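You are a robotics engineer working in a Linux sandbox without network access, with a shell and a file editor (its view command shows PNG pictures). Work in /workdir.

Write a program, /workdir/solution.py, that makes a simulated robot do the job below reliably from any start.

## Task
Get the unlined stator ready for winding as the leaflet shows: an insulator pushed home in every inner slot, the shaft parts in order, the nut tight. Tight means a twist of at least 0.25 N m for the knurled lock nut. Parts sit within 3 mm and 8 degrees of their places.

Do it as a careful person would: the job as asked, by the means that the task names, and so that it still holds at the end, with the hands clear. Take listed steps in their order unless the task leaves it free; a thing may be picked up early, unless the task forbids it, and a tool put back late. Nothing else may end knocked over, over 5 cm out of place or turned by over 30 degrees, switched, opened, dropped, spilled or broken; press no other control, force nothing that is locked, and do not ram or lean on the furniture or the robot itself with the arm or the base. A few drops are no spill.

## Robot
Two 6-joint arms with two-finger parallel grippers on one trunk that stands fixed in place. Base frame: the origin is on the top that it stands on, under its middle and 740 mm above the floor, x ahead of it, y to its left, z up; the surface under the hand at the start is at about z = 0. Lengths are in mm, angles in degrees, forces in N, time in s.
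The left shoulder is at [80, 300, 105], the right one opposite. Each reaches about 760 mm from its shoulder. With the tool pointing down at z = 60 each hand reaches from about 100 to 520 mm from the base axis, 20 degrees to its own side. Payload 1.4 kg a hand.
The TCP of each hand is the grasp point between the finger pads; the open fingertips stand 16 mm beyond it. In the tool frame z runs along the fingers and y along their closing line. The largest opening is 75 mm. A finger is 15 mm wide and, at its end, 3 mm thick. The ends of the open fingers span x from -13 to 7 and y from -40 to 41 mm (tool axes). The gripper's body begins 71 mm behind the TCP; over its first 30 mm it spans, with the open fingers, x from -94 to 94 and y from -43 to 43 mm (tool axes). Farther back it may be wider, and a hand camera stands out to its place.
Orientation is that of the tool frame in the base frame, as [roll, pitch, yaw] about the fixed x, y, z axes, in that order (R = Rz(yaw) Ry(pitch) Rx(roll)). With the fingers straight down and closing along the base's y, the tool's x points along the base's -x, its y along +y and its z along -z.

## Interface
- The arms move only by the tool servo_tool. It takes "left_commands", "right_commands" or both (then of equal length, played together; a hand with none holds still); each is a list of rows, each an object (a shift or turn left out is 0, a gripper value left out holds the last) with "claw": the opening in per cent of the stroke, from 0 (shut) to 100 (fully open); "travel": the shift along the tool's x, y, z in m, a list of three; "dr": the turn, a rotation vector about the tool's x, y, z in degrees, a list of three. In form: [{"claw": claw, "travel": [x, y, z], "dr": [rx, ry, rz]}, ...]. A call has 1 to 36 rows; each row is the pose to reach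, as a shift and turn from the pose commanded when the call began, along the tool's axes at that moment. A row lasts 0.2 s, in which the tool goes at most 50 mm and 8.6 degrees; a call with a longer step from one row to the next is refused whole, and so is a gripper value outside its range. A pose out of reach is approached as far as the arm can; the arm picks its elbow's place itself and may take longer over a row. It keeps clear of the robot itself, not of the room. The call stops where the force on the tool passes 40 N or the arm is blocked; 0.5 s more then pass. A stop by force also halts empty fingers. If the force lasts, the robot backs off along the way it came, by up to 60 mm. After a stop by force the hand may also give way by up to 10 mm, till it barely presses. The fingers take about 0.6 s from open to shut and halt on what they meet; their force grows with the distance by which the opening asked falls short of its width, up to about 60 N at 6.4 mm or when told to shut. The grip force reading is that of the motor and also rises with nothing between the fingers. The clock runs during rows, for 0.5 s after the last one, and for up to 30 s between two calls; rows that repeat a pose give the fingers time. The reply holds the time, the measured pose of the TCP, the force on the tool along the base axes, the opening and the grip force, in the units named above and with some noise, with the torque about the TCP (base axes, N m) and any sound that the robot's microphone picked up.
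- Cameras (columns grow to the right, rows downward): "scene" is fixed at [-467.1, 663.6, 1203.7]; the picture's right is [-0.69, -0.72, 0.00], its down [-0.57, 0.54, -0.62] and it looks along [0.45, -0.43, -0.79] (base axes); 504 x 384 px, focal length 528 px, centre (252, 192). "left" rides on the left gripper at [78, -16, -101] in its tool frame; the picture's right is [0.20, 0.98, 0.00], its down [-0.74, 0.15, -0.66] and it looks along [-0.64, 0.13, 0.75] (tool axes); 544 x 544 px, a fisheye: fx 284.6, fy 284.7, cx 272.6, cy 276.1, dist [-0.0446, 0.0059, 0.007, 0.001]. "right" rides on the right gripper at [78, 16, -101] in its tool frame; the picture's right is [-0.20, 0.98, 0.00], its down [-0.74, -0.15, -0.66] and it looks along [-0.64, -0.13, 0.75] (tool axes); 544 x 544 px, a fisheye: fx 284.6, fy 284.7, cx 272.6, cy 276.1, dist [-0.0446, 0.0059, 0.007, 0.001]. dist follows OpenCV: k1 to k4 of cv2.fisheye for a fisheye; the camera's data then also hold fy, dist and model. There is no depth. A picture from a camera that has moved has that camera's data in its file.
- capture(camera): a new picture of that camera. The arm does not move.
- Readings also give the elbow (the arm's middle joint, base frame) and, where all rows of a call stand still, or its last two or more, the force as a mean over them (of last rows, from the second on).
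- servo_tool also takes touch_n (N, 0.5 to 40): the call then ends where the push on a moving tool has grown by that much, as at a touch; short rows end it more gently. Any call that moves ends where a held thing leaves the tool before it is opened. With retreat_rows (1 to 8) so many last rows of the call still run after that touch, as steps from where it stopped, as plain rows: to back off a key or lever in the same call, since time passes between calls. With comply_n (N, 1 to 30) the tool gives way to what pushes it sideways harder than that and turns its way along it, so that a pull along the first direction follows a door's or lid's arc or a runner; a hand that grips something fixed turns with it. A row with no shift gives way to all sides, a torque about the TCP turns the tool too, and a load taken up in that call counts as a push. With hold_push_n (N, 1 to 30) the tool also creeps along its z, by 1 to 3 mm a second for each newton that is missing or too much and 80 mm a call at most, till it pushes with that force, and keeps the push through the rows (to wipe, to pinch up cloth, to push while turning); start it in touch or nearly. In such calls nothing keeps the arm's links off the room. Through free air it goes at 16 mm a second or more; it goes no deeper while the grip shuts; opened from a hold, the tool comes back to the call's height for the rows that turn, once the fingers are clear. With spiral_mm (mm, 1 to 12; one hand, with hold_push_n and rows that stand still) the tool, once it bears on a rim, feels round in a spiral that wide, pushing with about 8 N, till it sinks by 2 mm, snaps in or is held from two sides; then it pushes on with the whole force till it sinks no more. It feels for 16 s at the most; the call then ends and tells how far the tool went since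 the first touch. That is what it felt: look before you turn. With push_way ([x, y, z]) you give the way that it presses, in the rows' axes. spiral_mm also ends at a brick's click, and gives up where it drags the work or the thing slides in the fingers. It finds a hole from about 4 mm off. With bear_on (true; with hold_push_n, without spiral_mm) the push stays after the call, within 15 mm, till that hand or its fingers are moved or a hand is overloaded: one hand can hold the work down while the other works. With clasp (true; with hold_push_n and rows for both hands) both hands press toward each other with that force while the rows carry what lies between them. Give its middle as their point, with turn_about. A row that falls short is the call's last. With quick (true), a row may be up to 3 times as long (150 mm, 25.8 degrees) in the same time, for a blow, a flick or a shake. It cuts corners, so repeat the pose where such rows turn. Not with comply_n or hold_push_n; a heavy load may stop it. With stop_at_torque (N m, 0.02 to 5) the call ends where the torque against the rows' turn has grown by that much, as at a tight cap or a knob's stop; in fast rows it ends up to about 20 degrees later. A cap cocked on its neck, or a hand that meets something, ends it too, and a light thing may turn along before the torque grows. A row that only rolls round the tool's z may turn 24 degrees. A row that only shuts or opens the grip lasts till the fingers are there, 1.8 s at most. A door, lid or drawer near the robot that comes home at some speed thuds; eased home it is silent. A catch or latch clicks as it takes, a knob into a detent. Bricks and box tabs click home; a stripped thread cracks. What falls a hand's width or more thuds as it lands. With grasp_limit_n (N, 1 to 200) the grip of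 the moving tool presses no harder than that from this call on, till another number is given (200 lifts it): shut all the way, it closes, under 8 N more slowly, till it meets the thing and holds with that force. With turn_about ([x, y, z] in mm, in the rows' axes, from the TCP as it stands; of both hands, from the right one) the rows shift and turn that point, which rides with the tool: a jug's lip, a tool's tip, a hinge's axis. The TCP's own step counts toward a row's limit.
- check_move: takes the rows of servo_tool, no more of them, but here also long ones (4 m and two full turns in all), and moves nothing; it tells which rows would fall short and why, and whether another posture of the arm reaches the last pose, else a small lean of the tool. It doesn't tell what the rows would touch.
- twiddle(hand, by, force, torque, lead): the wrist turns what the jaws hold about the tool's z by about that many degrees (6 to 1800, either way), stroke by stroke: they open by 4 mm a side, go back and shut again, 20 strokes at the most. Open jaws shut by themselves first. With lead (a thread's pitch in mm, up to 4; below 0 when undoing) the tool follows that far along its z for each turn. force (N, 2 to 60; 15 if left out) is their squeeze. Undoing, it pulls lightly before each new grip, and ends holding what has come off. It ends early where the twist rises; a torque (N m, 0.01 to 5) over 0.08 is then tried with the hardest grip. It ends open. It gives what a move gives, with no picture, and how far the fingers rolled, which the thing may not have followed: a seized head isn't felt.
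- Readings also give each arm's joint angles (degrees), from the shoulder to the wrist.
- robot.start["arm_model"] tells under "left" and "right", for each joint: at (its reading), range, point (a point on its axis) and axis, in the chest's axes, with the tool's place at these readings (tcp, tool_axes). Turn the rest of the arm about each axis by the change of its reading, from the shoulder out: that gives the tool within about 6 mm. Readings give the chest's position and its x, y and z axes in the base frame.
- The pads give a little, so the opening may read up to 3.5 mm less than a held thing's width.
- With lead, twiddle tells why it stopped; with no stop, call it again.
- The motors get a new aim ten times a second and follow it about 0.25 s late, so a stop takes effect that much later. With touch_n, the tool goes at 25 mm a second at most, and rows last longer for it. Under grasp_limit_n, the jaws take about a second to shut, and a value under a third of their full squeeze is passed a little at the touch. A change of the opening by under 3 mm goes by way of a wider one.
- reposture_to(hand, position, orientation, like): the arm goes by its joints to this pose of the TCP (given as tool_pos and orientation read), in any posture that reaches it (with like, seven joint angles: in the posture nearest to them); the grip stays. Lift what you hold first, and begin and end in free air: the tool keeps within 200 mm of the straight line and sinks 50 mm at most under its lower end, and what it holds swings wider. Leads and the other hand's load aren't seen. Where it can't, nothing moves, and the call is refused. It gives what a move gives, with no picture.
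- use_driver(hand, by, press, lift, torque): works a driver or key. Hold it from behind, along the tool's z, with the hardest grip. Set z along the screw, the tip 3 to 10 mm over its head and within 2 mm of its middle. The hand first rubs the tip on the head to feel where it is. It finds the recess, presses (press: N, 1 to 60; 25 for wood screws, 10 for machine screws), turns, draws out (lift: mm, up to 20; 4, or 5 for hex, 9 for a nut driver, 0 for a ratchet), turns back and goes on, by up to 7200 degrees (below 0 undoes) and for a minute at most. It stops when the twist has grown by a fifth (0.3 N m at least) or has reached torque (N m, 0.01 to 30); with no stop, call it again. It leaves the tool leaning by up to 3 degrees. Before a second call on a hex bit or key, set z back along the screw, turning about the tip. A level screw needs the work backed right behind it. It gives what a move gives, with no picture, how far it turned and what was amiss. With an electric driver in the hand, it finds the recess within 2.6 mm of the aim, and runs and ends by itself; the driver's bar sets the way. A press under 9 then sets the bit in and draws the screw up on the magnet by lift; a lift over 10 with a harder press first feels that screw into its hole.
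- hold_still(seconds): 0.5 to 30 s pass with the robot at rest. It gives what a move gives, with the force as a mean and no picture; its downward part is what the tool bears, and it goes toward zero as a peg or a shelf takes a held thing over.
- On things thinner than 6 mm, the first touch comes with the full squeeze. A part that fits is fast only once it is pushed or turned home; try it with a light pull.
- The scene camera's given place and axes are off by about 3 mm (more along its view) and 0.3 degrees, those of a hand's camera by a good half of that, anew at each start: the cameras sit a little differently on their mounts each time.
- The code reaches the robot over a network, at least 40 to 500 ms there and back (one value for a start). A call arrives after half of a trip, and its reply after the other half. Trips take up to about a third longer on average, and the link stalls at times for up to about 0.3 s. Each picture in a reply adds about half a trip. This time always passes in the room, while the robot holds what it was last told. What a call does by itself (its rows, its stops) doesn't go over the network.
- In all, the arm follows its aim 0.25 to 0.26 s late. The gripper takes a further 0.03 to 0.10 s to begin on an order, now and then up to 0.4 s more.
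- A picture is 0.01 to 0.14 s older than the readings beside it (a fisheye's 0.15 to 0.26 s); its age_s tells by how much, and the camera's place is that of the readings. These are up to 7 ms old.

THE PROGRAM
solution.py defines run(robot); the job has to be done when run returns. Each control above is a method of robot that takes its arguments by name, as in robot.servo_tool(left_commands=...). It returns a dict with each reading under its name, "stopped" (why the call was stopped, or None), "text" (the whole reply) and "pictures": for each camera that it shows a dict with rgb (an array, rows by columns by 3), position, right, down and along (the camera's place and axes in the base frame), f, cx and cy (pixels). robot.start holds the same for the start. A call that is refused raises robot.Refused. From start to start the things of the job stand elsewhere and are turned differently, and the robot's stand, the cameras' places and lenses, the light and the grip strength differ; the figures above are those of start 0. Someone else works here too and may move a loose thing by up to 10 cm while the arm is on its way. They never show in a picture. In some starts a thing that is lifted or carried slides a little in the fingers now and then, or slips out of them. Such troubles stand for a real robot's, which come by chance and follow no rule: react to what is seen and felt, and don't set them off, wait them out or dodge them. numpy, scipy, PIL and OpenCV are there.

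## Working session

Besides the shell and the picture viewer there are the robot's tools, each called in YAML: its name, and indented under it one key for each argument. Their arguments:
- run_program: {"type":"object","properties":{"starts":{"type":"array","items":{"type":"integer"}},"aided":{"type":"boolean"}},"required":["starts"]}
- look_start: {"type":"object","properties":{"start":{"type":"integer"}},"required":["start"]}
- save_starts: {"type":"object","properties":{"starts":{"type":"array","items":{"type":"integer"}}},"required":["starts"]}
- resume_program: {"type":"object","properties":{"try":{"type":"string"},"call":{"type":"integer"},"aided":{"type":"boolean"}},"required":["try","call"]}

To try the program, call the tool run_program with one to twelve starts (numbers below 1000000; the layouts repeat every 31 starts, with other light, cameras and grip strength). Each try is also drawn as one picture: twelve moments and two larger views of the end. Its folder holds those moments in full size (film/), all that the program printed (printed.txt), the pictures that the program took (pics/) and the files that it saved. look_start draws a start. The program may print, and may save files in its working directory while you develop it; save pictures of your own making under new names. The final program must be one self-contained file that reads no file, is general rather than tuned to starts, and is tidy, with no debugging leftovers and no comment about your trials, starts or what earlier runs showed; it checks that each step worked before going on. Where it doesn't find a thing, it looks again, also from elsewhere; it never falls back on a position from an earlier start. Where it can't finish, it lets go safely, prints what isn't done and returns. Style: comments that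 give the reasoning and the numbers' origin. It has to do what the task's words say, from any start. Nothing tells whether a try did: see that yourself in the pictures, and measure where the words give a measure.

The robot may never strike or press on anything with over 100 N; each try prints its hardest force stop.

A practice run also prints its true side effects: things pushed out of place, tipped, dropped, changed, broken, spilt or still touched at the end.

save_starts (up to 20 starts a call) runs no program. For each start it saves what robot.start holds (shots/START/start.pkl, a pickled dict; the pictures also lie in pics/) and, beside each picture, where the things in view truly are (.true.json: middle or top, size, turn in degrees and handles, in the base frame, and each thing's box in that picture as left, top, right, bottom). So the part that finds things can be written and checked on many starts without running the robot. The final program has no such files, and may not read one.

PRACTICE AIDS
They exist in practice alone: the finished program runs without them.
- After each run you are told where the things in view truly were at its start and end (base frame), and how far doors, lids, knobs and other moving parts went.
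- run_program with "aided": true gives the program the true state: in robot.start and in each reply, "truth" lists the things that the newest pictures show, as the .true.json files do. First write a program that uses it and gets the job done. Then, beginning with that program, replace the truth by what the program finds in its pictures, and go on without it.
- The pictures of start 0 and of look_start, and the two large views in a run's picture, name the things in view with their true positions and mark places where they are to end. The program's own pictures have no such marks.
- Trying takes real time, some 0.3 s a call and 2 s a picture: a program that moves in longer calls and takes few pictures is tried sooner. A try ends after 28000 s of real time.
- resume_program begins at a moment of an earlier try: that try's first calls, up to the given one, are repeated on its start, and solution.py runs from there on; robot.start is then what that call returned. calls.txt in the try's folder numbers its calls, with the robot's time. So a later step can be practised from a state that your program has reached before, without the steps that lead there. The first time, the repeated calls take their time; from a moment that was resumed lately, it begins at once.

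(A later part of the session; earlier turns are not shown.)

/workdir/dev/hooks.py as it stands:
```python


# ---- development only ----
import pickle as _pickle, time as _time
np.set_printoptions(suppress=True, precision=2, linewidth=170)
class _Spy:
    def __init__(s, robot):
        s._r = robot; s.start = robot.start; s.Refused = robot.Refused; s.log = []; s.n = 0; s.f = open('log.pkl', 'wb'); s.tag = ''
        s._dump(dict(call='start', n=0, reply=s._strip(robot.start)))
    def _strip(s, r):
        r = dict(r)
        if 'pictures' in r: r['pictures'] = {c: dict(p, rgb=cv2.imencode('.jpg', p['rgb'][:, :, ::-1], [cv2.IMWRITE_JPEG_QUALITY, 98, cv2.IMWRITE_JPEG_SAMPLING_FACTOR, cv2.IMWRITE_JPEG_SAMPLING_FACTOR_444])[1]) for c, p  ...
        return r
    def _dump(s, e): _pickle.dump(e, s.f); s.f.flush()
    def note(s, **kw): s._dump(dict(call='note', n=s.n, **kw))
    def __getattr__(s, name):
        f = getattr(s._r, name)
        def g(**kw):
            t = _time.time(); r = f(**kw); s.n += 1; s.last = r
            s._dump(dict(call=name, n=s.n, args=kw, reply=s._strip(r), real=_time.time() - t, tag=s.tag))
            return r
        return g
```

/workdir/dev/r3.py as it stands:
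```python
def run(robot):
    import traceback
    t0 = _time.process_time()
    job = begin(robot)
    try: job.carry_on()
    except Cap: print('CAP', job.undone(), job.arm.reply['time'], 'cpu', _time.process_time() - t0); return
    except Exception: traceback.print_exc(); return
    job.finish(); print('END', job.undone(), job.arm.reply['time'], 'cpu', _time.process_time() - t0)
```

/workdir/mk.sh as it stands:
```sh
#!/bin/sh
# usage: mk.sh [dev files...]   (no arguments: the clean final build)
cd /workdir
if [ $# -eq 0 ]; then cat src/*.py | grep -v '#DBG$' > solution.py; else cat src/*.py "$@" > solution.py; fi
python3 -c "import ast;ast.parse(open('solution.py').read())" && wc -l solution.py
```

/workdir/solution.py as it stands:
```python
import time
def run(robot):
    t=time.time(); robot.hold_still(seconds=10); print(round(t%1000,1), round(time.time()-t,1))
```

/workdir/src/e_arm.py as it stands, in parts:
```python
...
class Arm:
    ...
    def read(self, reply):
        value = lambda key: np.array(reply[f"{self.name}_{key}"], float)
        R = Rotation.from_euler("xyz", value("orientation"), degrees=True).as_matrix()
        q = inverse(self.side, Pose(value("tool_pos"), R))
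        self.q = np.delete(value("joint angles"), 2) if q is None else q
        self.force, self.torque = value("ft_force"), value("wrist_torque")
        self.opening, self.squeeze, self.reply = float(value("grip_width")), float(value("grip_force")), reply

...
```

```bash
cd /workdir && sed -i "s/    t0 = _time.process_time()/    t0 = _time.process_time(); print('wall', _time.strftime('%H:%M:%S'))/; s/'cpu', _time.process_time() - t0/'cpu', round(_time.process_time() - t0), _time.strftime('%H:%M:%S')/" dev/r3.py && ./mk.sh dev/hooks.py dev/job.py dev/r3.py && python3 - <<'E'
import ast,builtins
src=open('/workdir/solution.py').read(); t=ast.parse(src)
# crude check for names that are never defined
defined=set(dir(builtins))
for n in ast.walk(t):
    if isinstance(n,(ast.FunctionDef,ast.ClassDef)): defined.add(n.name)
    elif isinstance(n,ast.Name) and isinstance(n.ctx,ast.Store): defined.add(n.id)
    elif isinstance(n,ast.arg): defined.add(n.arg)
    elif isinstance(n,ast.alias): defined.add(n.asname or n.name)
    elif isinstance(n,ast.ExceptHandler) and n.name: defined.add(n.name)
print({n.id for n in ast.walk(t) if isinstance(n,ast.Name) and n.id not in defined})
E
sed -n '/def survey/,/def tour/p' src/i_job.py; sed -n '/def tighten/,/the whole/p' src/i_job.py
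```

```text
2355 solution.py
set()
    def survey(self):
        """Find the stator, learn the arms' errors from how it shows, and find all the parts."""
        stator, sightings, views = None, [], []

        def sweep(arm, postures):
            nonlocal stator
            for view in self.sweep(arm, postures):
                views.append(view)
                found = search_stator(view, stator)
                if found is not None:
                    stator = found
                    sightings.append(Sighting(view, stator))

        # Straight up at first, then pitched outward, as the wrist can't stay upright any higher.
        for arm in self.arms:
            up = [raised(arm, arm.tool, height) for height in (25, 55, 85)]
            arm.travel(up + [PARK] * (arm is not self.arm))
        for arm in self.arms:
            sweep(arm, SURVEY)
        if stator is None:
            raise Mishap("the stator is nowhere to be seen")
        for arm in self.arms:
            stator = calibrate(self.arms, stator, sightings)
            if norm((stator.p - shoulder(arm.side))[:2]) < 680:
                sweep(arm, vantages(arm, stator.p + CORE_TOP * UP, 200))
        self.scene = Scene(calibrate(self.arms, stator, sightings))
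        # An arm that has hardly seen the stator is still degrees out, and is left parked.
        self.arms = [arm for arm in self.arms if sum(s.arm is arm for s in sightings) >= 4]
        log('sightings', [sum(s.arm is arm for s in sightings) for arm in self.arms], 'stator', self.scene.stator.p)  #DBG
        if not self.arms:
            raise Mishap("the stator shows in too few pictures")
        self.arm, self.planner = self.arms[0], Planner(self.scene, self.arms)
        views = [view for view in views if view.arm in self.arms]
        for view in views:
            view.pose = view.stance.camera(view.arm.model)
        self.scene.map_bench(views)
        self.scene.search(views)

    def tour(self, point, lowest):
    def tighten(self):
        """Run the nut down in strokes, with so light a grip that the jaws slip when it seats; then pull it tight."""
        arm, tool, turns = self.planner.nut_hold(self.arm)
        if len(turns) < 5:
            raise Mishap("there is no room to turn the nut")
        self.change_to(arm)
        arm.claw, middle = 48.0, len(turns) // 2
        self.go(raised(arm, turned(self.scene.stator, turns[middle]).moved(NUT_GRIP_LEVEL * UP) * tool, 34))
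        base = self.sight_stator(arm.look()) * self.scene.stator.moved(NUT_GRIP_LEVEL * UP)
        tools = [turned(base, turn) * tool for turn in turns]
        arm.settle(tools[middle], 20 * UP, 2.0)
        at, idle, seated = middle, [], False
        for _ in range(math.ceil(NUT_TURNS * 360 / (turns[0] - turns[-1]))):
            arm.follow([arm.solve(tool) for tool in tools[at::-1]], 2)
            if arm.adrift:
                arm.settle(tools[0], 4 * UP, 2.0)
            at = 0
            arm.grip(0, grasp_limit_n=60 if seated else 15)
            if not self.holds_well(2 * NUT.radius):
                arm.grip(48)
                self.scene.stack.remove(NUT)
                raise Mishap("the nut isn't on the shaft")
            # Seated, the thread stiffens by 0.025 N m a degree, so it is turned on by one step of 6 degrees
            # at a time. A push of 15 N keeps the stator from turning along.
            was_seated, rising = seated, 0
            while at < len(tools) - 1 and seated == was_seated and not self.tight:
                last = min(len(tools) - 1, at + (1 if seated else 9))
                twist, at = self.wind(tools[at + 1:last + 1], 15 if seated else 3), last
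                friction = np.median(idle) if len(idle) > 2 else 0.08
                log('wind', at, seated, twist, friction, arm.tool.p - tools[at].p, arm.opening)  #DBG
                if not seated:
                    idle.append(twist)
                    seated = twist > friction + 0.1
                elif twist < math.inf:
                    rising += twist > friction + 0.3
                    self.tight = twist > friction + TIGHT or rising > 2
            if was_seated:
                arm.press([tools[at]], [0 * UP], PINCH)
                # A whole stroke without a rise shows that it was only the arm's friction.
                seated = twist > friction + 0.1
            arm.grip(48)
            if self.tight:
                break
        arm.shift(30 * UP)
        match, rise = rise_over(self.inspect(), NUT, self.scene.seat(NUT), np.arange(-3, 12, 0.25))
        log('nut height', match, rise)  #DBG
        if not self.tight or match > LIKELY and rise > 2:
            self.tight = False
            raise Mishap("the nut isn't down on the collar")

    # ---- the whole
```

run_program:
  starts: [32,38,40,41,45,47,48,50,52,53,56,60]
  aided: true

```text
start 32: the program ran to its end; ended at 1326 s after 870 calls; force stops 0; side effects: none; picture: runs/027_start32/film.png
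truly, at the start (base frame, mm): slot insulator middle [299.0, 414.0, 16.0], turned 12.0 degrees; slot insulator middle [193.0, 328.0, 16.0], turned -4.0 degrees; slot insulator middle [154.0, 298.0, 16.0], turned 67.0 degrees; slot insulator middle [341.0, 271.0, 16.0], turned -98.0 degrees; slot insulator middle [312.0, 230.0, 16.0], turned -22.0 degrees; slot insulator middle [296.0, 165.0, 16.0], turned -138.0 degrees; slot insulator middle [145.0, -5.0, 16.0], turned -154.0 degrees; slot insulator middle [135.0, -105.0, 16.0], turned 4.0 degrees; slot insulator middle [212.0, -153.0, 28.0], turned -5.0 degrees; slot insulator middle [360.0, -143.0, 16.0], turned 79.0 degrees; slot insulator middle [207.0, -220.0, 28.0], turned -5.0 degrees; slot insulator middle [204.0, -254.0, 28.0], turned -5.0 degrees; slot insulator middle [299.0, -243.0, 16.0], turned -9.0 degrees; slot insulator middle [350.0, -343.0, 16.0], turned 96.0 degrees; red hub guard middle [290.0, -115.0, 6.0], turned -91.0 degrees; brass shaft spacer middle [394.0, 218.0, 17.0], turned 175.0 degrees
truly, at the end (base frame, mm): slot insulator middle [330.0, 48.0, 73.0], turned 10.0 degrees; slot insulator middle [251.0, 71.0, 73.0], turned 138.0 degrees; slot insulator middle [247.0, 14.0, 73.0], turned -144.0 degrees; slot insulator middle [307.0, 81.0, 73.0], turned 62.0 degrees; slot insulator middle [240.0, 33.0, 73.0], turned -170.0 degrees; slot insulator middle [267.0, 83.0, 73.0], turned 113.0 degrees; slot insulator middle [283.0, -5.0, 73.0], turned -94.0 degrees; slot insulator middle [319.0, 10.0, 73.0], turned -42.0 degrees; slot insulator middle [288.0, 86.0, 73.0], turned 87.0 degrees; slot insulator middle [241.0, 53.0, 73.0], turned 164.0 degrees; slot insulator middle [323.0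, 67.0, 73.0], turned 35.0 degrees; slot insulator middle [302.0, -2.0, 73.0], turned -67.0 degrees; slot insulator middle [263.0, 0.0, 73.0], turned -119.0 degrees; red hub guard middle [285.0, 40.0, 84.0], turned -146.0 degrees; brass shaft spacer middle [285.0, 41.0, 107.0], turned 96.0 degrees; green index plate middle [285.0, 40.0, 129.0], turned 124.0 degrees
.2 -0.6] 35.5
    769 wind 9 False 0.11 0.08 [-1.3  1.2  0.2] 35.8
    770 wind 18 False 0.09 0.08 [-0.6  1.8 -0.3] 35.8
    771 wind 24 False 0.08 0.09 [ 0.   1.5 -0.7] 35.8
    775 wind 9 False 0.07 0.08 [-1.1  0.9  0.6] 35.8
    776 wind 18 False 0.08 0.08 [-0.7  1.6  0.2] 35.8
    777 wind 24 False 0.08 0.08 [ 0.2  1.3 -0.3] 35.8
    782 wind 9 False 0.11 0.08 [-1.2  1.1  0.3] 35.6
    783 wind 18 False 0.09 0.08 [-0.8  1.6  0.3] 35.6
    784 wind 24 False 0.06 0.08 [-0.1  1.6 -0.3] 35.6
    788 wind 9 False 0.15 0.08 [-1.3  1.   0.2] 35.7
    789 wind 18 False 0.08 0.08 [-0.6  2.  -0.3] 35.7
    790 wind 24 False 0.04 0.08 [ 0.1  1.4 -0.5] 35.7
    794 wind 9 False 0.06 0.08 [-1.2  1.1  0. ] 35.8
    795 wind 18 False 0.08 0.08 [-0.8  1.9 -0.4] 35.8
    796 wind 24 False 0.06 0.08 [ 0.4  1.6 -0.7] 35.8
    800 wind 9 False 0.06 0.08 [-1.6  1.4  0.3] 35.6
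    801 wind 18 False 0.1 0.08 [-1.1  1.8 -0.3] 35.4
    802 wind 24 False 0.06 0.08 [ 0.2  1.6 -0.4] 35.4
    806 wind 9 False 0.1 0.08 [-1.1  0.9  0.5] 35.8
    807 wind 18 False 0.07 0.08 [-0.5  1.6  0.3] 35.8
    808 wind 24 False 0.01 0.08 [ 0.1  1.4 -0.3] 35.8
    812 wind 9 False 0.05 0.08 [-1.5  1.  -0.1] 35.2
    813 wind 18 False 0.09 0.08 [-0.5  1.5 -0.6] 35.2
    814 wind 24 False 0.06 0.08 [ 0.2  1.4 -0.9] 35.0
    818 wind 9 False 0.09 0.08 [-1.5  1.4 -0.5] 35.3
    819 wind 18 False 0.03 0.08 [-0.4  1.8 -1.6] 34.8
    820 wind 24 False 0.01 0.08 [ 0.1  1.5 -1.9] 34.7
    824 wind 9 False 0.06 0.08 [-1.4  1.1 -2.9] 34.2
    825 wind 18 False 0.04 0.08 [-0.4  2.  -3.3] 34.1
    826 wind 24 False 0.03 0.08 [ 0.4  1.9 -3.8] 34.1
    831 wind 9 False 0.09 0.07 [-1.6  1.3 -0.8] 33.8
    832 wind 18 False 0.07 0.08 [-0.7  2.  -1.1] 33.8
    833 wind 24 False 0.08 0.07 [ 0.5  1.8 -1.4] 33.8
    837 wind 9 False 0.14 0.08 [-2.1  1.6  0.4] 34.0
    838 wind 18 False 0.07 0.08 [-0.9  2.  -0.2] 34.0
    839 wind 24 False 0.05 0.08 [ 0.5  1.9 -0.6] 34.0
    843 wind 9 False 0.06 0.07 [-2.1  1.8  0.2] 34.0
    844 wind 18 False 0.13 0.07 [-1.4  2.2 -0.3] 34.0
    845 wind 24 False 0.02 0.07 [ 0.5  2.1 -0.7] 34.0
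    849 wind 9 False 0.08 0.07 [-1.6  1.  -1.1] 34.0
    850 wind 18 False 0.24 0.07 [-1.2  3.4 -1.8] 35.6
    854 wind 1 True 0.32 0.08 [-2.8 -0.2 -1.2] 34.4
    855 wind 2 True 0.18 0.08 [-2.8  0.4 -2. ] 33.5
    856 wind 3 True 0.51 0.08 [-2.4  0.1 -2.3] 33.9
    868 inspect 3 [[ 0.1  0.4 -3.2]
 [-0.2  1.  -3.2]
 [-0.   0.8 -3.1]]
    868 nut height 0.76 -2.5
END [] 1326.4 cpu 71 05:07:24

start 38: the program ran to its end; ended at 1705 s after 1121 calls; force stops 0; side effects: none; picture: runs/027_start38/film.png
truly, at the start (base frame, mm): slot insulator middle [162.0, 403.0, 16.0], turned -3.0 degrees; slot insulator middle [320.0, 372.0, 16.0], turned 91.0 degrees; slot insulator middle [351.0, 263.0, 16.0], turned -13.0 degrees; slot insulator middle [306.0, 157.0, 16.0], turned 88.0 degrees; slot insulator middle [176.0, -80.0, 16.0], turned 152.0 degrees; slot insulator middle [231.0, -124.0, 28.0], turned 0.0 degrees; slot insulator middle [231.0, -158.0, 28.0], turned 0.0 degrees; slot insulator middle [231.0, -192.0, 28.0], turned 0.0 degrees; slot insulator middle [231.0, -226.0, 28.0], turned 0.0 degrees; slot insulator middle [356.0, -250.0, 16.0], turned 157.0 degrees; slot insulator middle [284.0, -304.0, 16.0], turned 179.0 degrees; red hub guard middle [336.0, 221.0, 6.0], turned 112.0 degrees; brass shaft spacer middle [291.0, 489.0, 17.0], turned 27.0 degrees; green index plate middle [383.0, -25.0, 5.0], turned -15.0 degrees; black shaft collar middle [156.0, -9.0, 10.0], turned -42.0 degrees; knurled lock nut middle [393.0, -318.0, 7.0], turned 167.0 degrees
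truly, at the end (base frame, mm): slot insulator middle [330.0, 48.0, 73.0], turned 10.0 degrees; slot insulator middle [240.0, 32.0, 73.0], turned -169.0 degrees; slot insulator middle [250.0, 71.0, 73.0], turned 140.0 degrees; slot insulator middle [241.0, 53.0, 73.0], turned 165.0 degrees; slot insulator middle [322.0, 67.0, 73.0], turned 36.0 degrees; slot insulator middle [307.0, 81.0, 73.0], turned 62.0 degrees; slot insulator middle [248.0, 14.0, 73.0], turned -144.0 degrees; slot insulator middle [303.0, -2.0, 73.0], turned -67.0 degrees; slot insulator middle [287.0, 86.0, 73.0], turned 87.0 degrees; slot insulator middle [263.0, 0.0, 73.0], turned -118.0 degrees; slot insulator middle [283.0, -5.0, 73.0], turned -93.0 degrees; slot insulator middle [267.0, 82.0, 73.0], turned 113.0 degrees; red hub guard middle [285.0, 40.0, 84.0], turned 50.0 degrees; brass shaft spacer middle [285.0, 40.0, 107.0], turned -52.0 degrees; green index plate middle [285.0, 41.0, 129.0], turned -55.0 degrees; black shaft collar middle [285.0, 41.0, 144.0], turned -18.0 degrees
    1019 wind 9 False 0.09 0.1 [ 1.6 -0.1 -0.8] 35.0
    1020 wind 18 False 0.05 0.1 [ 0.7 -0.6 -1.4] 35.0
    1021 wind 24 False 0.09 0.09 [ 1.1  0.1 -1.9] 34.7
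    1025 wind 9 False 0.12 0.09 [ 1.   0.3 -2.1] 35.0
    1026 wind 18 False 0.14 0.09 [ 1.2  0.5 -2.5] 34.7
    1027 wind 24 False 0.07 0.1 [ 1.5  0.7 -2.7] 34.7
    1031 wind 9 False 0.11 0.09 [ 0.5  0.4 -2.5] 35.0
    1032 wind 18 False 0.08 0.1 [ 1.   0.9 -2.9] 35.0
    1033 wind 24 False 0.07 0.09 [ 1.6  0.8 -3. ] 34.9
    1038 wind 9 False 0.07 0.09 [ 0.4  0.1 -1.7] 34.6
    1039 wind 18 False 0.11 0.09 [ 1.1  0.6 -2.3] 34.4
    1040 wind 24 False 0.11 0.09 [ 1.5  0.8 -2.4] 34.4
    1044 wind 9 False 0.15 0.09 [ 0.3  0.4 -2.4] 34.5
    1045 wind 18 False 0.1 0.1 [ 1.   1.  -2.6] 34.5
    1046 wind 24 False 0.1 0.1 [ 1.5  1.  -2.8] 34.3
    1050 wind 9 False 0.06 0.1 [ 0.7  0.2 -2.5] 34.3
    1051 wind 18 False 0.08 0.1 [ 1.   1.1 -2.8] 34.2
    1052 wind 24 False 0.1 0.1 [ 1.4  0.9 -3. ] 34.2
    1056 wind 9 False 0.11 0.1 [ 0.8  0.2 -3.6] 33.9
    1057 wind 18 False 0.11 0.1 [ 1.2  0.5 -3.8] 33.9
    1058 wind 24 False 0.09 0.1 [ 1.4  0.6 -3.8] 33.9
    1062 wind 9 False 0.09 0.1 [ 0.8  0.3 -2.2] 34.2
    1063 wind 18 False 0.11 0.1 [ 1.3  0.6 -2.8] 33.9
    1064 wind 24 False 0.07 0.1 [ 1.3  0.5 -2.9] 33.9
    1069 wind 9 False 0.09 0.1 [ 0.5  0.6 -3.8] 34.1
    1070 wind 18 False 0.12 0.1 [ 0.8  0.8 -4.1] 34.1
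    1071 wind 24 False 0.12 0.1 [ 1.3  0.7 -4.7] 34.1
    1075 wind 9 False 0.1 0.1 [ 0.4  0.3 -2.6] 34.0
    1076 wind 18 False 0.08 0.1 [ 1.   0.9 -3. ] 34.2
    1077 wind 24 False 0.08 0.1 [ 1.2  0.5 -3.3] 34.2
    1081 wind 9 False 0.11 0.1 [ 0.9 -0.2 -3.6] 34.1
    1082 wind 18 False 0.11 0.1 [ 1.4  0.4 -3.9] 34.2
    1083 wind 24 False 0.06 0.1 [ 1.1  0.3 -4.1] 34.2
    1087 wind 9 False 0.09 0.1 [ 1.1  0.1 -3.6] 34.0
    1088 wind 18 False 0.07 0.1 [ 1.   0.7 -4. ] 34.3
    1089 wind 24 False 0.12 0.1 [ 0.8  0.1 -4.3] 34.3
    1094 wind 9 False 0.09 0.1 [ 0.4  0.7 -4. ] 34.3
    1095 wind 18 False 0.05 0.1 [ 1.3  1.3 -4.4] 34.3
    1096 wind 24 False 0.07 0.09 [ 1.5  1.1 -4.4] 33.9
    1100 wind 9 False 0.34 0.09 [ 0.9  0.4 -3.3] 34.2
    1104 wind 1 True 0.18 0.09 [ 0.6 -0.1 -3.2] 34.6
    1105 wind 2 True 0.09 0.09 [ 0.4  0.2 -4.3] 34.1
    1106 wind 3 True 0.42 0.09 [-0.1  0.1 -4.6] 34.0
    1107 wind 4 True 0.56 0.09 [ 0.1  0.2 -4.5] 34.0
    1119 inspect 3 [[-0.5  0.3 -2.7]
 [-0.4  0.6 -2.6]
 [-0.4  0.7 -2.5]]
    1119 nut height 0.75 -1.75
END [] 1705.3 cpu 97 05:21:30

start 40: the program ran to its end; ended at 1726 s after 1086 calls; force stops 1, the hardest at 42 N; side effects: none; picture: runs/027_start40/film.png
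truly, at the start (base frame, mm): slot insulator middle [262.0, 542.0, 16.0], turned 79.0 degrees; slot insulator middle [186.0, 480.0, 16.0], turned -92.0 degrees; slot insulator middle [240.0, 443.0, 28.0], turned 3.0 degrees; slot insulator middle [186.0, 410.0, 16.0], turned -98.0 degrees; slot insulator middle [335.0, 435.0, 6.0], turned -41.0 degrees; slot insulator middle [292.0, 310.0, 6.0], turned -23.0 degrees; slot insulator middle [161.0, 263.0, 16.0], turned 108.0 degrees; slot insulator middle [131.0, 119.0, 16.0], turned 154.0 degrees; slot insulator middle [328.0, 66.0, 16.0], turned -177.0 degrees; slot insulator middle [171.0, -23.0, 28.0], turned -31.0 degrees; slot insulator middle [153.0, -52.0, 28.0], turned -31.0 degrees; slot insulator middle [136.0, -81.0, 28.0], turned -31.0 degrees; slot insulator middle [295.0, -166.0, 11.0], turned 20.0 degrees; slot insulator middle [371.0, -177.0, 16.0], turned 115.0 degrees; red hub guard middle [325.0, 357.0, 6.0], turned -106.0 degrees; brass shaft spacer middle [143.0, 516.0, 17.0], turned 172.0 degrees
truly, at the end (base frame, mm): slot insulator middle [307.0, 231.0, 73.0], turned 60.0 degrees; slot insulator middle [268.0, 233.0, 73.0], turned 112.0 degrees; slot insulator middle [322.0, 217.0, 73.0], turned 34.0 degrees; slot insulator middle [248.0, 164.0, 73.0], turned -144.0 degrees; slot insulator middle [283.0, 145.0, 73.0], turned -93.0 degrees; slot insulator middle [241.0, 203.0, 73.0], turned 163.0 degrees; slot insulator middle [303.0, 148.0, 73.0], turned -68.0 degrees; slot insulator middle [288.0, 236.0, 73.0], turned 87.0 degrees; slot insulator middle [240.0, 183.0, 73.0], turned -170.0 degrees; slot insulator middle [330.0, 198.0, 73.0], turned 11.0 degrees; slot insulator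 middle [319.0, 160.0, 73.0], turned -42.0 degrees; slot insulator middle [251.0, 221.0, 73.0], turned 139.0 degrees; slot insulator middle [263.0, 150.0, 73.0], turned -119.0 degrees; red hub guard middle [285.0, 191.0, 84.0], turned -134.0 degrees; brass shaft spacer middle [285.0, 191.0, 107.0], turned 144.0 degrees; green index plate middle [285.0, 191.0, 129.0], turned -80.0 degrees
alse 0.07 0.09 [ 0.9 -0.9 -2. ] 35.3
    982 wind 22 False 0.1 0.09 [ 0.6 -1.  -2.7] 35.0
    986 wind 9 False 0.1 0.09 [ 0.9 -0.7 -2.4] 35.0
    987 wind 18 False 0.09 0.09 [ 1.1 -0.8 -2.5] 34.8
    988 wind 22 False 0.09 0.09 [ 0.8 -0.7 -2.8] 34.8
    993 wind 9 False 0.1 0.09 [ 1.6 -0.7 -2.4] 35.9
    994 wind 18 False 0.11 0.09 [ 1.2 -1.5 -2.6] 35.9
    995 wind 22 False 0.04 0.09 [ 1.  -1.3 -3.2] 35.9
    1000 wind 9 False 0.08 0.09 [ 0.8 -0.4 -2.9] 34.2
    1001 wind 18 False 0.12 0.09 [ 0.7 -0.8 -3.2] 34.2
    1002 wind 22 False 0.11 0.09 [ 1.  -0.5 -3.1] 34.2
    1007 wind 9 False 0.07 0.09 [ 0.3 -0.5 -2.6] 35.6
    1008 wind 18 False 0.06 0.09 [ 0.7 -0.1 -2.6] 35.6
    1009 wind 22 False 0.08 0.09 [ 0.8 -0.1 -2.8] 35.6
    1013 wind 9 False 0.11 0.09 [ 1.2 -0.6 -3.1] 35.2
    1014 wind 18 False 0.05 0.09 [ 1.  -0.8 -3.4] 35.1
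    1015 wind 22 False 0.05 0.09 [ 0.7 -1.  -3.7] 35.0
    1019 wind 9 False 0.11 0.09 [ 1.9 -1.1 -1.8] 34.1
    1020 wind 18 False 0.08 0.09 [ 1.4 -1.7 -2. ] 34.6
    1021 wind 22 False 0.06 0.09 [ 0.8 -1.9 -2.4] 34.6
    1026 wind 9 False 0.11 0.09 [ 0.7 -0.6 -2.7] 35.6
    1027 wind 18 False 0.07 0.09 [ 0.7 -0.2 -3. ] 35.6
    1028 wind 22 False 0.02 0.09 [ 0.9 -0.4 -3.1] 35.6
    1032 wind 9 False 0.06 0.09 [ 0.4 -0.8 -3.1] 35.3
    1033 wind 18 False 0.05 0.09 [-0.4  1.5 -3.1] 34.1
    1034 wind 22 False 0.04 0.09 [ 0.7  1.6 -3.3] 34.1
    1039 wind 9 False 0.09 0.08 [ 1.2 -0.9 -2.2] 35.5
    1040 wind 18 False 0.08 0.09 [ 1.  -1.2 -2.5] 35.5
    1041 wind 22 False 0.04 0.08 [ 0.8 -1.2 -2.8] 35.5
    1045 wind 9 False 0.1 0.08 [ 0.8 -0.5 -3.4] 35.4
    1046 wind 18 False 0.12 0.08 [ 0.4  0.1 -3.6] 34.5
    1047 wind 22 False 0.08 0.09 [ 0.7  1.1 -3.8] 34.2
    1051 wind 9 False 0.1 0.08 [ 0.2 -0.6 -3. ] 35.6
    1052 wind 18 False 0.1 0.09 [ 0.6  0.2 -3.2] 35.6
    1053 wind 22 False 0.07 0.09 [ 0.9 -0.1 -3.7] 35.6
    1058 wind 9 False 0.14 0.09 [ 2.  -1.1 -4.1] 35.5
    1059 wind 18 False 0.07 0.09 [ 1.3 -1.8 -4.3] 35.2
    1060 wind 22 False 0.03 0.09 [ 0.8 -0.1 -4.8] 34.1
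    1064 wind 9 False 0.21 0.08 [ 2.2 -0.9 -4.6] 34.5
    1068 wind 1 True 0.28 0.09 [ 0.2 -1.3 -3.5] 34.7
    1069 wind 2 True 0.06 0.09 [ 0.6 -1.1 -4.6] 33.9
    1070 wind 3 True 0.34 0.09 [-0.  -0.8 -5.1] 33.6
    1071 wind 4 True 0.4 0.09 [-0.2 -0.8 -5.2] 33.6
    1072 wind 5 True 0.54 0.09 [-0.  -1.  -5.2] 33.6
    1084 inspect 3 [[ 0.4  0.3 -0.2]
 [ 0.1  0.3 -0. ]
 [ 0.4  0.7 -0. ]]
    1084 nut height 0.76 -2.0
END [] 1726.4 cpu 108 05:21:24

start 41: the program ran to its end; ended at 1269 s after 830 calls; force stops 0; side effects: none; picture: runs/027_start41/film.png
truly, at the start (base frame, mm): slot insulator middle [268.0, 407.0, 16.0], turned -155.0 degrees; slot insulator middle [339.0, 300.0, 16.0], turned -177.0 degrees; slot insulator middle [301.0, 277.0, 16.0], turned -170.0 degrees; slot insulator middle [355.0, 219.0, 16.0], turned -154.0 degrees; slot insulator middle [398.0, 185.0, 16.0], turned 20.0 degrees; slot insulator middle [344.0, 118.0, 28.0], turned -160.0 degrees; slot insulator middle [183.0, -73.0, 16.0], turned 37.0 degrees; slot insulator middle [292.0, -109.0, 6.0], turned 153.0 degrees; slot insulator middle [231.0, -174.0, 28.0], turned 0.0 degrees; slot insulator middle [293.0, -215.0, 6.0], turned -99.0 degrees; slot insulator middle [231.0, -242.0, 28.0], turned 0.0 degrees; slot insulator middle [363.0, -249.0, 16.0], turned 152.0 degrees; slot insulator middle [339.0, -284.0, 26.0], turned -154.0 degrees; slot insulator middle [229.0, -436.0, 16.0], turned 35.0 degrees; red hub guard middle [357.0, 121.0, 6.0], turned -90.0 degrees; brass shaft spacer middle [410.0, -69.0, 17.0], turned -131.0 degrees
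truly, at the end (base frame, mm): slot insulator middle [265.0, 32.0, 73.0], turned 115.0 degrees; slot insulator middle [285.0, 36.0, 73.0], turned 90.0 degrees; slot insulator middle [305.0, 31.0, 73.0], turned 64.0 degrees; slot insulator middle [249.0, 19.0, 73.0], turned 141.0 degrees; slot insulator middle [329.0, -21.0, 73.0], turned -14.0 degrees; slot insulator middle [264.0, -51.0, 73.0], turned -117.0 degrees; slot insulator middle [329.0, 0.0, 73.0], turned 13.0 degrees; slot insulator middle [292.0, -109.0, 6.0], turned 153.0 degrees; slot insulator middle [240.0, 0.0, 73.0], turned 168.0 degrees; slot insulator middle [293.0, -215.0, 6.0], turned -99.0 degrees; slot insulator middle [304.0, -52.0, 73.0], turned -65.0 degrees; slot insulator middle [248.0, -38.0, 73.0], turned -142.0 degrees; slot insulator middle [285.0, -56.0, 73.0], turned -90.0 degrees; slot insulator middle [240.0, -20.0, 73.0], turned -167.0 degrees; red hub guard middle [357.0, 121.0, 6.0], turned -90.0 degrees; brass shaft spacer middle [410.0, -69.0, 17.0], turned -131.0 degrees
.4  0.2  0.   0.1]
    410 width 22.7 22.85
    414 lock 11 [-0.1  0.3  0.2]
    417 lock 11 [-0.4 -0.2  0.6]
    417 prior [ 0.7  1.4  0.  -0.1 -0.3  0.2]
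    417 in hand 0.91 [-0.6 -1.6 -0.2 -2.   0.4  0.2]
    419 settle 2.31 [-0.2  0.3  0.  -0.2 -0.1 -0.3] [ 0.   0.2 -0.4  0.1  0.   0.2]
    420 settle 0.98 [ 0.2 -0.1  0.  -0.   0.1  0.1] [-0.1  0.4 -0.4 -0.  -0.  -0. ]
    421 upright [-1.9 -0.8 -9.4  0.7  0.5 -0.4]
    422 down [-0.6 -1.3 -9.9  0.3  0.1 -0.4]
    428 pushed [ 0.4  1.2 -2.9] 11.67 left -2.86
STEP n=429 t=675 insulator [182.9 -74.9  16. ] up left yaw -167 lean 10 -> ('bench', array([ 136.4, -132. ,    0. ]), 'up')
    432 match 0.76
    432 close look True [ 0.1  0.1  0.   0.   0.  -3.8]
    434 settle 0.93 [-0.   0.  -0.2  0.1  0.1  0.2] [-0.1  0.4 -0.4 -0.  -0.   0. ]
    435 width 14.2 14.79
    439 prior [ 0.5  0.1  0.6  0.  -0.1  0.2]
    439 in hand 0.52 [-0.7 -0.6  1.1 -0.3  1.4  0.2]
    441 settle 3.57 [-0.1 -0.2 -0.4  0.4 -0.1 -0. ] [-0.1  0.4 -0.4 -0.   0.   0. ]
    442 settle 1.87 [-0.   0.4 -0.9  0.6  0.1 -0. ] [-0.2  0.3 -0.6  0.2 -0.   0. ]
    443 put down [ 0.6 -0.1  0.4 -0.2  0.  -0.1]
STEP n=446 t=706 insulator [ 132.6 -132.1   16. ] up right yaw -69 lean 33 -> 0
    453 match 0.87
    453 close look True [ 0.1 -1.4 -0.   0.   0.   3. ]
    455 settle 2.51 [ 0.3  0.2 -0.4  0.  -0.1  0.5] [-0.  -0.2  0.3 -0.3  0.  -0. ]
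    456 settle 1.29 [-0.  -0.2 -0.2  0.2  0.1 -0.1] [ 0.2 -0.1 -0.  -0.3 -0.   0.3]
    457 width 21.8 22.85
    461 lock 11 [-0.5 -0.7 -0.2]
    464 lock 11 [-0.9 -0.6 -0.2]
    464 prior [ 0.2 -0.2  1.2 -0.  -0.1  0. ]
    464 in hand 0.63 [-0.7  1.1  1.1  2.3  0.7  0. ]
    466 settle 1.12 [-0.   0.3 -0.3  0.4  0.2 -0.2] [ 0.1 -0.1 -0.1 -0.2  0.   0.3]
    467 settle 0.58 [ 0.   0.2 -0.2  0.1 -0.   0. ] [ 0.1  0.1 -0.3  0.   0.1  0.1]
    468 upright [-1.4 -0.1 -9.9 -1.1  0.6  0.4]
    469 down [ -0.7   0.2 -13.9  -0.9   0.3   0.4]
    475 pushed [-1.3  1.2 -1.2] 11.56 left -1.17
no insulator is within reach
    564 MISHAP no insulator is within reach
no insulator is within reach
    652 MISHAP no insulator is within reach
no insulator is within reach
    740 MISHAP no insulator is within reach
no insulator is within reach
    828 MISHAP no insulator is within reach
END ['line 2 of the slots', 'push the insulators home', 'put on the red hub guard', 'put on the brass spacer', 'put on the green index plate', 'put on the black collar', 'put on the lock nut', 'tighten the nut'] 1268.5 cpu 417 04:51:08

start 45: the program ran to its end; ended at 1504 s after 837 calls; force stops 0; side effects: none; picture: runs/027_start45/film.png
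truly, at the start (base frame, mm): slot insulator middle [179.0, 459.0, 16.0], turned 140.0 degrees; slot insulator middle [440.0, 373.0, 16.0], turned 170.0 degrees; slot insulator middle [328.0, 360.0, 16.0], turned 20.0 degrees; slot insulator middle [407.0, 303.0, 16.0], turned 0.0 degrees; slot insulator middle [283.0, 263.0, 6.0], turned 79.0 degrees; slot insulator middle [163.0, 149.0, 16.0], turned -72.0 degrees; slot insulator middle [398.0, 57.0, 16.0], turned -80.0 degrees; slot insulator middle [141.0, -43.0, 16.0], turned -12.0 degrees; slot insulator middle [177.0, -70.0, 6.0], turned -78.0 degrees; slot insulator middle [219.0, -95.0, 28.0], turned -10.0 degrees; slot insulator middle [213.0, -128.0, 28.0], turned -10.0 degrees; slot insulator middle [207.0, -162.0, 28.0], turned -10.0 degrees; slot insulator middle [202.0, -195.0, 28.0], turned -10.0 degrees; slot insulator middle [245.0, -240.0, 6.0], turned 109.0 degrees; red hub guard middle [428.0, 423.0, 6.0], turned -78.0 degrees; green index plate middle [393.0, -21.0, 5.0], turned -161.0 degrees
truly, at the end (base frame, mm): slot insulator middle [263.0, 50.0, 73.0], turned -118.0 degrees; slot insulator middle [282.0, 45.0, 73.0], turned -93.0 degrees; slot insulator middle [319.0, 60.0, 73.0], turned -42.0 degrees; slot insulator middle [267.0, 133.0, 73.0], turned 111.0 degrees; slot insulator middle [241.0, 103.0, 73.0], turned 164.0 degrees; slot insulator middle [248.0, 64.0, 73.0], turned -145.0 degrees; slot insulator middle [307.0, 131.0, 73.0], turned 62.0 degrees; slot insulator middle [287.0, 136.0, 73.0], turned 87.0 degrees; slot insulator middle [330.0, 98.0, 73.0], turned 10.0 degrees; slot insulator middle [329.0, 78.0, 73.0], turned -15.0 degrees; slot insulator middle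 [303.0, 48.0, 73.0], turned -67.0 degrees; slot insulator middle [240.0, 83.0, 73.0], turned -170.0 degrees; slot insulator middle [251.0, 121.0, 73.0], turned 138.0 degrees; red hub guard middle [285.0, 91.0, 84.0], turned -131.0 degrees; brass shaft spacer middle [285.0, 91.0, 107.0], turned 14.0 degrees; green index plate middle [285.0, 91.0, 129.0], turned 177.0 degrees
ted 1.13
    730 lock 12 [-0.1  0.2  0.3]
    732 settle 1.4 [-0.1  0.1  0.2 -0.1 -0.1 -0. ] [-0.1  0.1 -0.7  0.1 -0.1  0.1]
    735 wind 9 False 0.09 0.08 [ 0.7 -0.7 -0.2] 34.7
    736 wind 18 False 0.06 0.08 [ 0.9 -0.8 -1.1] 34.6
    737 wind 26 False 0.05 0.08 [ 1.  -0.4 -1.5] 34.4
    742 wind 9 False 0.1 0.06 [ 0.3 -0.5 -0.6] 35.9
    743 wind 18 False 0.09 0.07 [ 0.7 -0.3 -1.1] 35.9
    744 wind 26 False 0.09 0.09 [ 1.4  0.  -1.4] 35.7
    749 wind 9 False 0.1 0.09 [ 0.6 -0.8  0. ] 35.4
    750 wind 18 False 0.09 0.09 [ 0.9 -0.8 -0.5] 35.4
    751 wind 26 False 0.1 0.09 [ 0.9 -0.5 -0.8] 35.4
    755 wind 9 False 0.1 0.09 [ 1.2 -1.1  1.7] 33.9
    756 wind 18 False 0.08 0.09 [ 0.8 -1.1  1.1] 33.9
    757 wind 26 False 0.11 0.09 [ 0.7 -0.9  0.7] 33.9
    761 wind 9 False 0.08 0.09 [ 1.2 -0.9  0.7] 35.7
    762 wind 18 False 0.08 0.09 [ 1.1 -1.2  0. ] 35.5
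    763 wind 26 False 0.05 0.09 [ 0.7 -1.  -0.3] 35.5
    768 wind 9 False 0.07 0.09 [ 0.5 -0.9  1.1] 35.4
    769 wind 18 False 0.09 0.09 [ 0.6 -0.4  0.6] 35.4
    770 wind 26 False 0.11 0.09 [ 0.7 -0.4  0.1] 35.4
    774 wind 9 False 0.07 0.09 [ 0.9 -0.8  0.2] 34.2
    775 wind 18 False 0.11 0.09 [ 1.2 -0.9 -0.7] 33.9
    776 wind 26 False 0.07 0.09 [ 1.  -0.8 -0.9] 33.9
    780 wind 9 False 0.07 0.09 [ 0.8 -0.7  0.2] 35.2
    781 wind 18 False 0.1 0.09 [ 0.6 -0.9 -0.4] 35.1
    782 wind 26 False 0.06 0.09 [ 1.  -0.3 -1.1] 35.2
    786 wind 9 False 0.05 0.09 [ 0.  -0.9  1. ] 35.8
    787 wind 18 False 0.08 0.09 [ 0.5 -0.4  0.2] 35.8
    788 wind 26 False 0.07 0.08 [ 0.8 -0.5 -0.1] 35.8
    793 wind 9 False 0.07 0.08 [ 0.8 -0.9  1. ] 34.6
    794 wind 18 False 0.1 0.08 [ 1.  -0.7  0.2] 34.6
    795 wind 26 False 0.08 0.08 [ 1.  -0.5 -0. ] 34.5
    800 wind 9 False 0.05 0.08 [ 0.3 -0.7  1.5] 34.0
    801 wind 18 False 0.07 0.08 [ 0.6 -0.2  0.8] 34.0
    802 wind 26 False 0.04 0.08 [ 1.2 -0.   0.3] 34.0
    806 wind 9 False 0.08 0.08 [ 0.8 -1.   1.8] 35.5
    807 wind 18 False 0.1 0.08 [ 1.  -0.8  0.9] 35.5
    808 wind 26 False 0.06 0.08 [ 1.  -0.4  0.1] 35.1
    812 wind 9 False 0.04 0.08 [ 0.6 -0.8  1.1] 35.8
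    813 wind 18 False 0.07 0.08 [ 0.8 -0.6  0.6] 35.8
    814 wind 26 False 0.07 0.08 [ 1.1 -0.4 -0.3] 35.8
    818 wind 9 False 0.27 0.08 [ 2.4 -1.5  0.9] 35.7
    822 wind 1 True 0.49 0.08 [ 0.6 -1.2 -0.3] 33.7
    823 wind 2 True 0.65 0.08 [ 0.9 -1.  -0.4] 33.7
    835 inspect 3 [[ 0.1  0.2 -0.8]
 [-0.2 -0.  -0.8]
 [ 0.5  1.  -0.7]]
    835 nut height 0.75 -2.0
END [] 1504.3 cpu 71 05:08:38

start 47: the program ran to its end; ended at 786 s after 512 calls; force stops 0; side effects: none; picture: runs/027_start47/film.png
truly, at the start (base frame, mm): slot insulator middle [226.0, 361.0, 16.0], turned -99.0 degrees; slot insulator middle [325.0, 254.0, 16.0], turned -152.0 degrees; slot insulator middle [234.0, 182.0, 16.0], turned -45.0 degrees; slot insulator middle [132.0, 138.0, 16.0], turned -45.0 degrees; slot insulator middle [105.0, 91.0, 16.0], turned 81.0 degrees; slot insulator middle [181.0, 70.0, 28.0], turned 0.0 degrees; slot insulator middle [321.0, 40.0, 16.0], turned 173.0 degrees; slot insulator middle [128.0, -22.0, 16.0], turned 145.0 degrees; slot insulator middle [116.0, -223.0, 16.0], turned -159.0 degrees; slot insulator middle [179.0, -284.0, 28.0], turned -4.0 degrees; slot insulator middle [177.0, -318.0, 28.0], turned -4.0 degrees; slot insulator middle [330.0, -486.0, 6.0], turned 129.0 degrees; slot insulator middle [201.0, -474.0, 16.0], turned -24.0 degrees; red hub guard middle [310.0, -53.0, 6.0], turned -135.0 degrees; brass shaft spacer middle [283.0, 189.0, 17.0], turned 149.0 degrees; green index plate middle [375.0, -425.0, 5.0], turned 150.0 degrees
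truly, at the end (base frame, mm): slot insulator middle [226.0, 361.0, 16.0], turned -99.0 degrees; slot insulator middle [325.0, 254.0, 16.0], turned -152.0 degrees; slot insulator middle [215.0, -19.0, 73.0], turned 116.0 degrees; slot insulator middle [190.0, -50.0, 73.0], turned 167.0 degrees; slot insulator middle [199.0, -31.0, 73.0], turned 142.0 degrees; slot insulator middle [280.0, -70.0, 73.0], turned -13.0 degrees; slot insulator middle [181.0, 70.0, 28.0], turned 0.0 degrees; slot insulator middle [190.0, -70.0, 73.0], turned -167.0 degrees; slot insulator middle [271.0, -31.0, 73.0], turned 38.0 degrees; slot insulator middle [116.0, -223.0, 16.0], turned -159.0 degrees; slot insulator middle [271.0, -89.0, 73.0], turned -39.0 degrees; slot insulator middle [255.0, -102.0, 73.0], turned -65.0 degrees; slot insulator middle [235.0, -14.0, 73.0], turned 90.0 degrees; slot insulator middle [280.0, -50.0, 73.0], turned 13.0 degrees; red hub guard middle [310.0, -53.0, 6.0], turned -135.0 degrees; brass shaft spacer middle [283.0, 189.0, 17.0], turned 149.0 degrees

the right arm stopped: right hand out of reach, approached as far as the arm can
    495 MISHAP the right arm stopped: right hand out of reach, approached as far as the arm can
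STEP n=496 t=758 insulator [ 116.2 -223.    16. ] up right yaw 167 lean 33 -> ('bench', array([ 368. , -319.6,    0. ]), 'up')
    499 match 0.88
    499 close look True [-0.2 -0.1  0.   0.   0.   1.6]
    500 barred right [ 27.1  -0.8 134.4  77.8  80.5  19.7] [ 109.1 -227.5   64. ]
the right arm would come too near the robot itself
    500 MISHAP the right arm would come too near the robot itself
STEP n=501 t=766 insulator [ 116. -223.   16.] up right yaw 167 lean 0 -> ('bench', array([ 111.8, -126.2,    0. ]), 'up')
    502 barred right [ 41.2 -36.8 139.2  76.   90.4  36.7] [ 107.4 -225.    80.9]
the right arm would come too near the robot itself
    502 MISHAP the right arm would come too near the robot itself
STEP n=503 t=770 insulator [ 116. -223.   16.] up right yaw 167 lean 0 -> ('bench', array([ 111.8, -126.2,    0. ]), 'up')
    504 barred right [ 41.2 -36.8 139.2  76.   90.4  36.7] [ 107.4 -225.    80.9]
the right arm would come too near the robot itself
    504 MISHAP the right arm would come too near the robot itself
STEP n=505 t=774 insulator [ 116. -223.   16.] up right yaw 180 lean 0 -> ('bench', array([ 111.8, -126.2,    0. ]), 'up')
    506 barred right [ 45.1 -35.7 138.8  75.4  90.4  27.6] [ 106.7 -225.7   80.9]
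the right arm would come too near the robot itself
    506 MISHAP the right arm would come too near the robot itself
STEP n=506 t=774 insulator [ 116. -223.   16.] up right yaw 167 lean 0 -> ('bench', array([ 111.8, -126.2,    0. ]), 'up')
    507 barred right [ 41.2 -36.8 139.2  76.   90.4  36.7] [ 107.4 -225.    80.9]
the right arm would come too near the robot itself
    507 MISHAP the right arm would come too near the robot itself
STEP n=507 t=774 insulator [ 116. -223.   16.] up right yaw 135 lean 24 -> ('bench', array([ 371.8, -326.2,    0. ]), 'up')
    510 match 0.88
    510 close look True [ 0.3 -0.1  0.   0.   0.  -0.8]
    511 barred right [ 10.9 -17.  141.4  75.5  77.4  36.4] [ 113.9 -226.8   63.7]
the right arm would come too near the robot itself
    511 MISHAP the right arm would come too near the robot itself
CAP ['line 4 of the slots', 'push the insulators home', 'put on the red hub guard', 'put on the brass spacer', 'put on the green index plate', 'put on the black collar', 'put on the lock nut', 'tighten the nut'] 786.2 cpu 113 04:33:08

start 48: the program ran to its end; ended at 1391 s after 834 calls; force stops 0; side effects: none; picture: runs/027_start48/film.png
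truly, at the start (base frame, mm): slot insulator middle [148.0, 636.0, 16.0], turned -114.0 degrees; slot insulator middle [279.0, 583.0, 16.0], turned -64.0 degrees; slot insulator middle [141.0, 538.0, 16.0], turned 25.0 degrees; slot insulator middle [188.0, 511.0, 16.0], turned -157.0 degrees; slot insulator middle [231.0, 488.0, 28.0], turned 0.0 degrees; slot insulator middle [176.0, 384.0, 16.0], turned -26.0 degrees; slot insulator middle [391.0, 295.0, 26.0], turned 136.0 degrees; slot insulator middle [297.0, 159.0, 16.0], turned 74.0 degrees; slot insulator middle [394.0, 88.0, 16.0], turned 14.0 degrees; slot insulator middle [121.0, 57.0, 28.0], turned -4.0 degrees; slot insulator middle [119.0, 23.0, 28.0], turned -4.0 degrees; slot insulator middle [117.0, -11.0, 28.0], turned -4.0 degrees; slot insulator middle [307.0, -96.0, 16.0], turned -86.0 degrees; red hub guard middle [315.0, 194.0, 6.0], turned -151.0 degrees; brass shaft spacer middle [76.0, 528.0, 17.0], turned 166.0 degrees; green index plate middle [381.0, 315.0, 5.0], turned 179.0 degrees
truly, at the end (base frame, mm): slot insulator middle [251.0, 321.0, 73.0], turned 137.0 degrees; slot insulator middle [282.0, 245.0, 73.0], turned -92.0 degrees; slot insulator middle [263.0, 251.0, 73.0], turned -119.0 degrees; slot insulator middle [319.0, 260.0, 73.0], turned -42.0 degrees; slot insulator middle [329.0, 278.0, 73.0], turned -16.0 degrees; slot insulator middle [302.0, 248.0, 73.0], turned -67.0 degrees; slot insulator middle [240.0, 283.0, 73.0], turned -170.0 degrees; slot insulator middle [241.0, 303.0, 73.0], turned 163.0 degrees; slot insulator middle [288.0, 336.0, 73.0], turned 87.0 degrees; slot insulator middle [247.0, 264.0, 73.0], turned -145.0 degrees; slot insulator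 middle [267.0, 333.0, 73.0], turned 113.0 degrees; red hub guard middle [285.0, 291.0, 84.0], turned 51.0 degrees; brass shaft spacer middle [285.0, 290.0, 107.0], turned 138.0 degrees; green index plate middle [285.0, 290.0, 129.0], turned 150.0 degrees; black shaft collar middle [285.0, 290.0, 144.0], turned 9.0 degrees; knurled lock nut middle [285.0, 291.0, 161.0], turned -82.0 degrees
6 wind 9 False 0.1 0.08 [ 0.6  0.7 -1.5] 35.1
    727 wind 18 False 0.11 0.08 [ 0.6  0.  -1.5] 35.1
    728 wind 24 False 0.12 0.08 [ 0.4  0.2 -2. ] 35.1
    733 wind 9 False 0.11 0.11 [ 0.1  0.5 -1.4] 34.7
    734 wind 18 False 0.09 0.11 [ 0.4  0.4 -1.7] 34.7
    735 wind 24 False 0.06 0.11 [ 0.3  0.3 -1.9] 34.7
    739 wind 9 False 0.08 0.11 [ 0.7  0.6 -1.6] 34.5
    740 wind 18 False 0.1 0.1 [ 0.5 -0.1 -1.5] 34.5
    741 wind 24 False 0.16 0.1 [ 0.2 -0.1 -2.1] 34.4
    745 wind 9 False 0.07 0.1 [-0.5  0.3 -0.4] 34.6
    746 wind 18 False 0.08 0.1 [-0.3  0.7 -0.9] 34.6
    747 wind 24 False 0.11 0.1 [-0.   1.1 -1.1] 34.6
    752 wind 9 False 0.09 0.1 [ 0.1  0.2 -1.7] 34.1
    753 wind 18 False 0.12 0.1 [-0.2  0.6 -1.8] 34.2
    754 wind 24 False 0.1 0.1 [ 0.2  0.8 -2.3] 34.2
    758 wind 9 False 0.12 0.1 [ 0.1  0.5 -1.3] 33.9
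    759 wind 18 False 0.09 0.1 [-0.1  0.8 -1.8] 33.9
    760 wind 24 False 0.12 0.1 [ 0.   0.6 -1.9] 33.9
    764 wind 9 False 0.11 0.1 [-0.9  0.3  0.3] 33.9
    765 wind 18 False 0.13 0.1 [-0.6  0.8  0.2] 33.9
    766 wind 24 False 0.1 0.11 [0.1 1.2 0.3] 33.9
    770 wind 9 False 0.06 0.1 [-0.6  0.2 -1.2] 34.0
    771 wind 18 False 0.08 0.1 [-0.2  0.7 -1.3] 34.0
    772 wind 24 False 0.09 0.1 [ 0.   1.1 -1.4] 34.0
    776 wind 9 False 0.07 0.1 [ 0.6  0.3 -0.1] 34.0
    777 wind 18 False 0.08 0.1 [ 0.2  0.  -0.7] 34.0
    778 wind 24 False 0.11 0.1 [ 0.5  0.3 -0.9] 34.0
    782 wind 9 False 0.07 0.1 [-0.8 -0.1 -0.6] 33.9
    783 wind 18 False 0.11 0.1 [-0.8  0.9 -0.7] 33.9
    784 wind 24 False 0.08 0.1 [ 0.1  1.4 -0.9] 33.9
    789 wind 9 False 0.08 0.1 [-0.4  0.2 -0.8] 34.0
    790 wind 18 False 0.05 0.1 [-0.4  0.9 -0.9] 34.0
    791 wind 24 False 0.06 0.1 [-0.2  1.1 -1.3] 34.0
    796 wind 9 False 0.09 0.09 [-0.2 -0.  -0.6] 33.8
    797 wind 18 False 0.1 0.09 [-0.1  0.5 -0.8] 33.8
    798 wind 24 False 0.06 0.09 [ 0.   0.7 -1.1] 33.8
    803 wind 9 False 0.09 0.09 [-0.3  0.1 -0.9] 33.9
    804 wind 18 False 0.13 0.09 [-0.3  0.9 -1.2] 33.9
    805 wind 24 False 0.12 0.09 [ 0.   1.2 -1.4] 33.9
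    809 wind 9 False 0.07 0.09 [ 0.3  0.2 -0.2] 34.1
    810 wind 18 False 0.11 0.09 [ 0.3  0.3 -0.5] 34.1
    811 wind 24 False 0.12 0.09 [ 0.   0.5 -0.5] 34.1
    815 wind 9 False 0.29 0.1 [-2.5 -0.  -0.1] 35.6
    819 wind 1 True 0.39 0.1 [-0.1 -0.4 -0.8] 33.7
    820 wind 2 True 0.59 0.1 [-0.2 -0.9 -0.9] 33.7
    832 inspect 3 [[ 1.   0.1 -4.4]
 [ 0.7  0.5 -4.3]
 [ 0.2  0.  -4.5]]
    832 nut height 0.8 -1.5
END [] 1390.8 cpu 70 05:05:30

start 50: the program ran to its end; ended at 1553 s after 922 calls; force stops 0; side effects: none; picture: runs/027_start50/film.png
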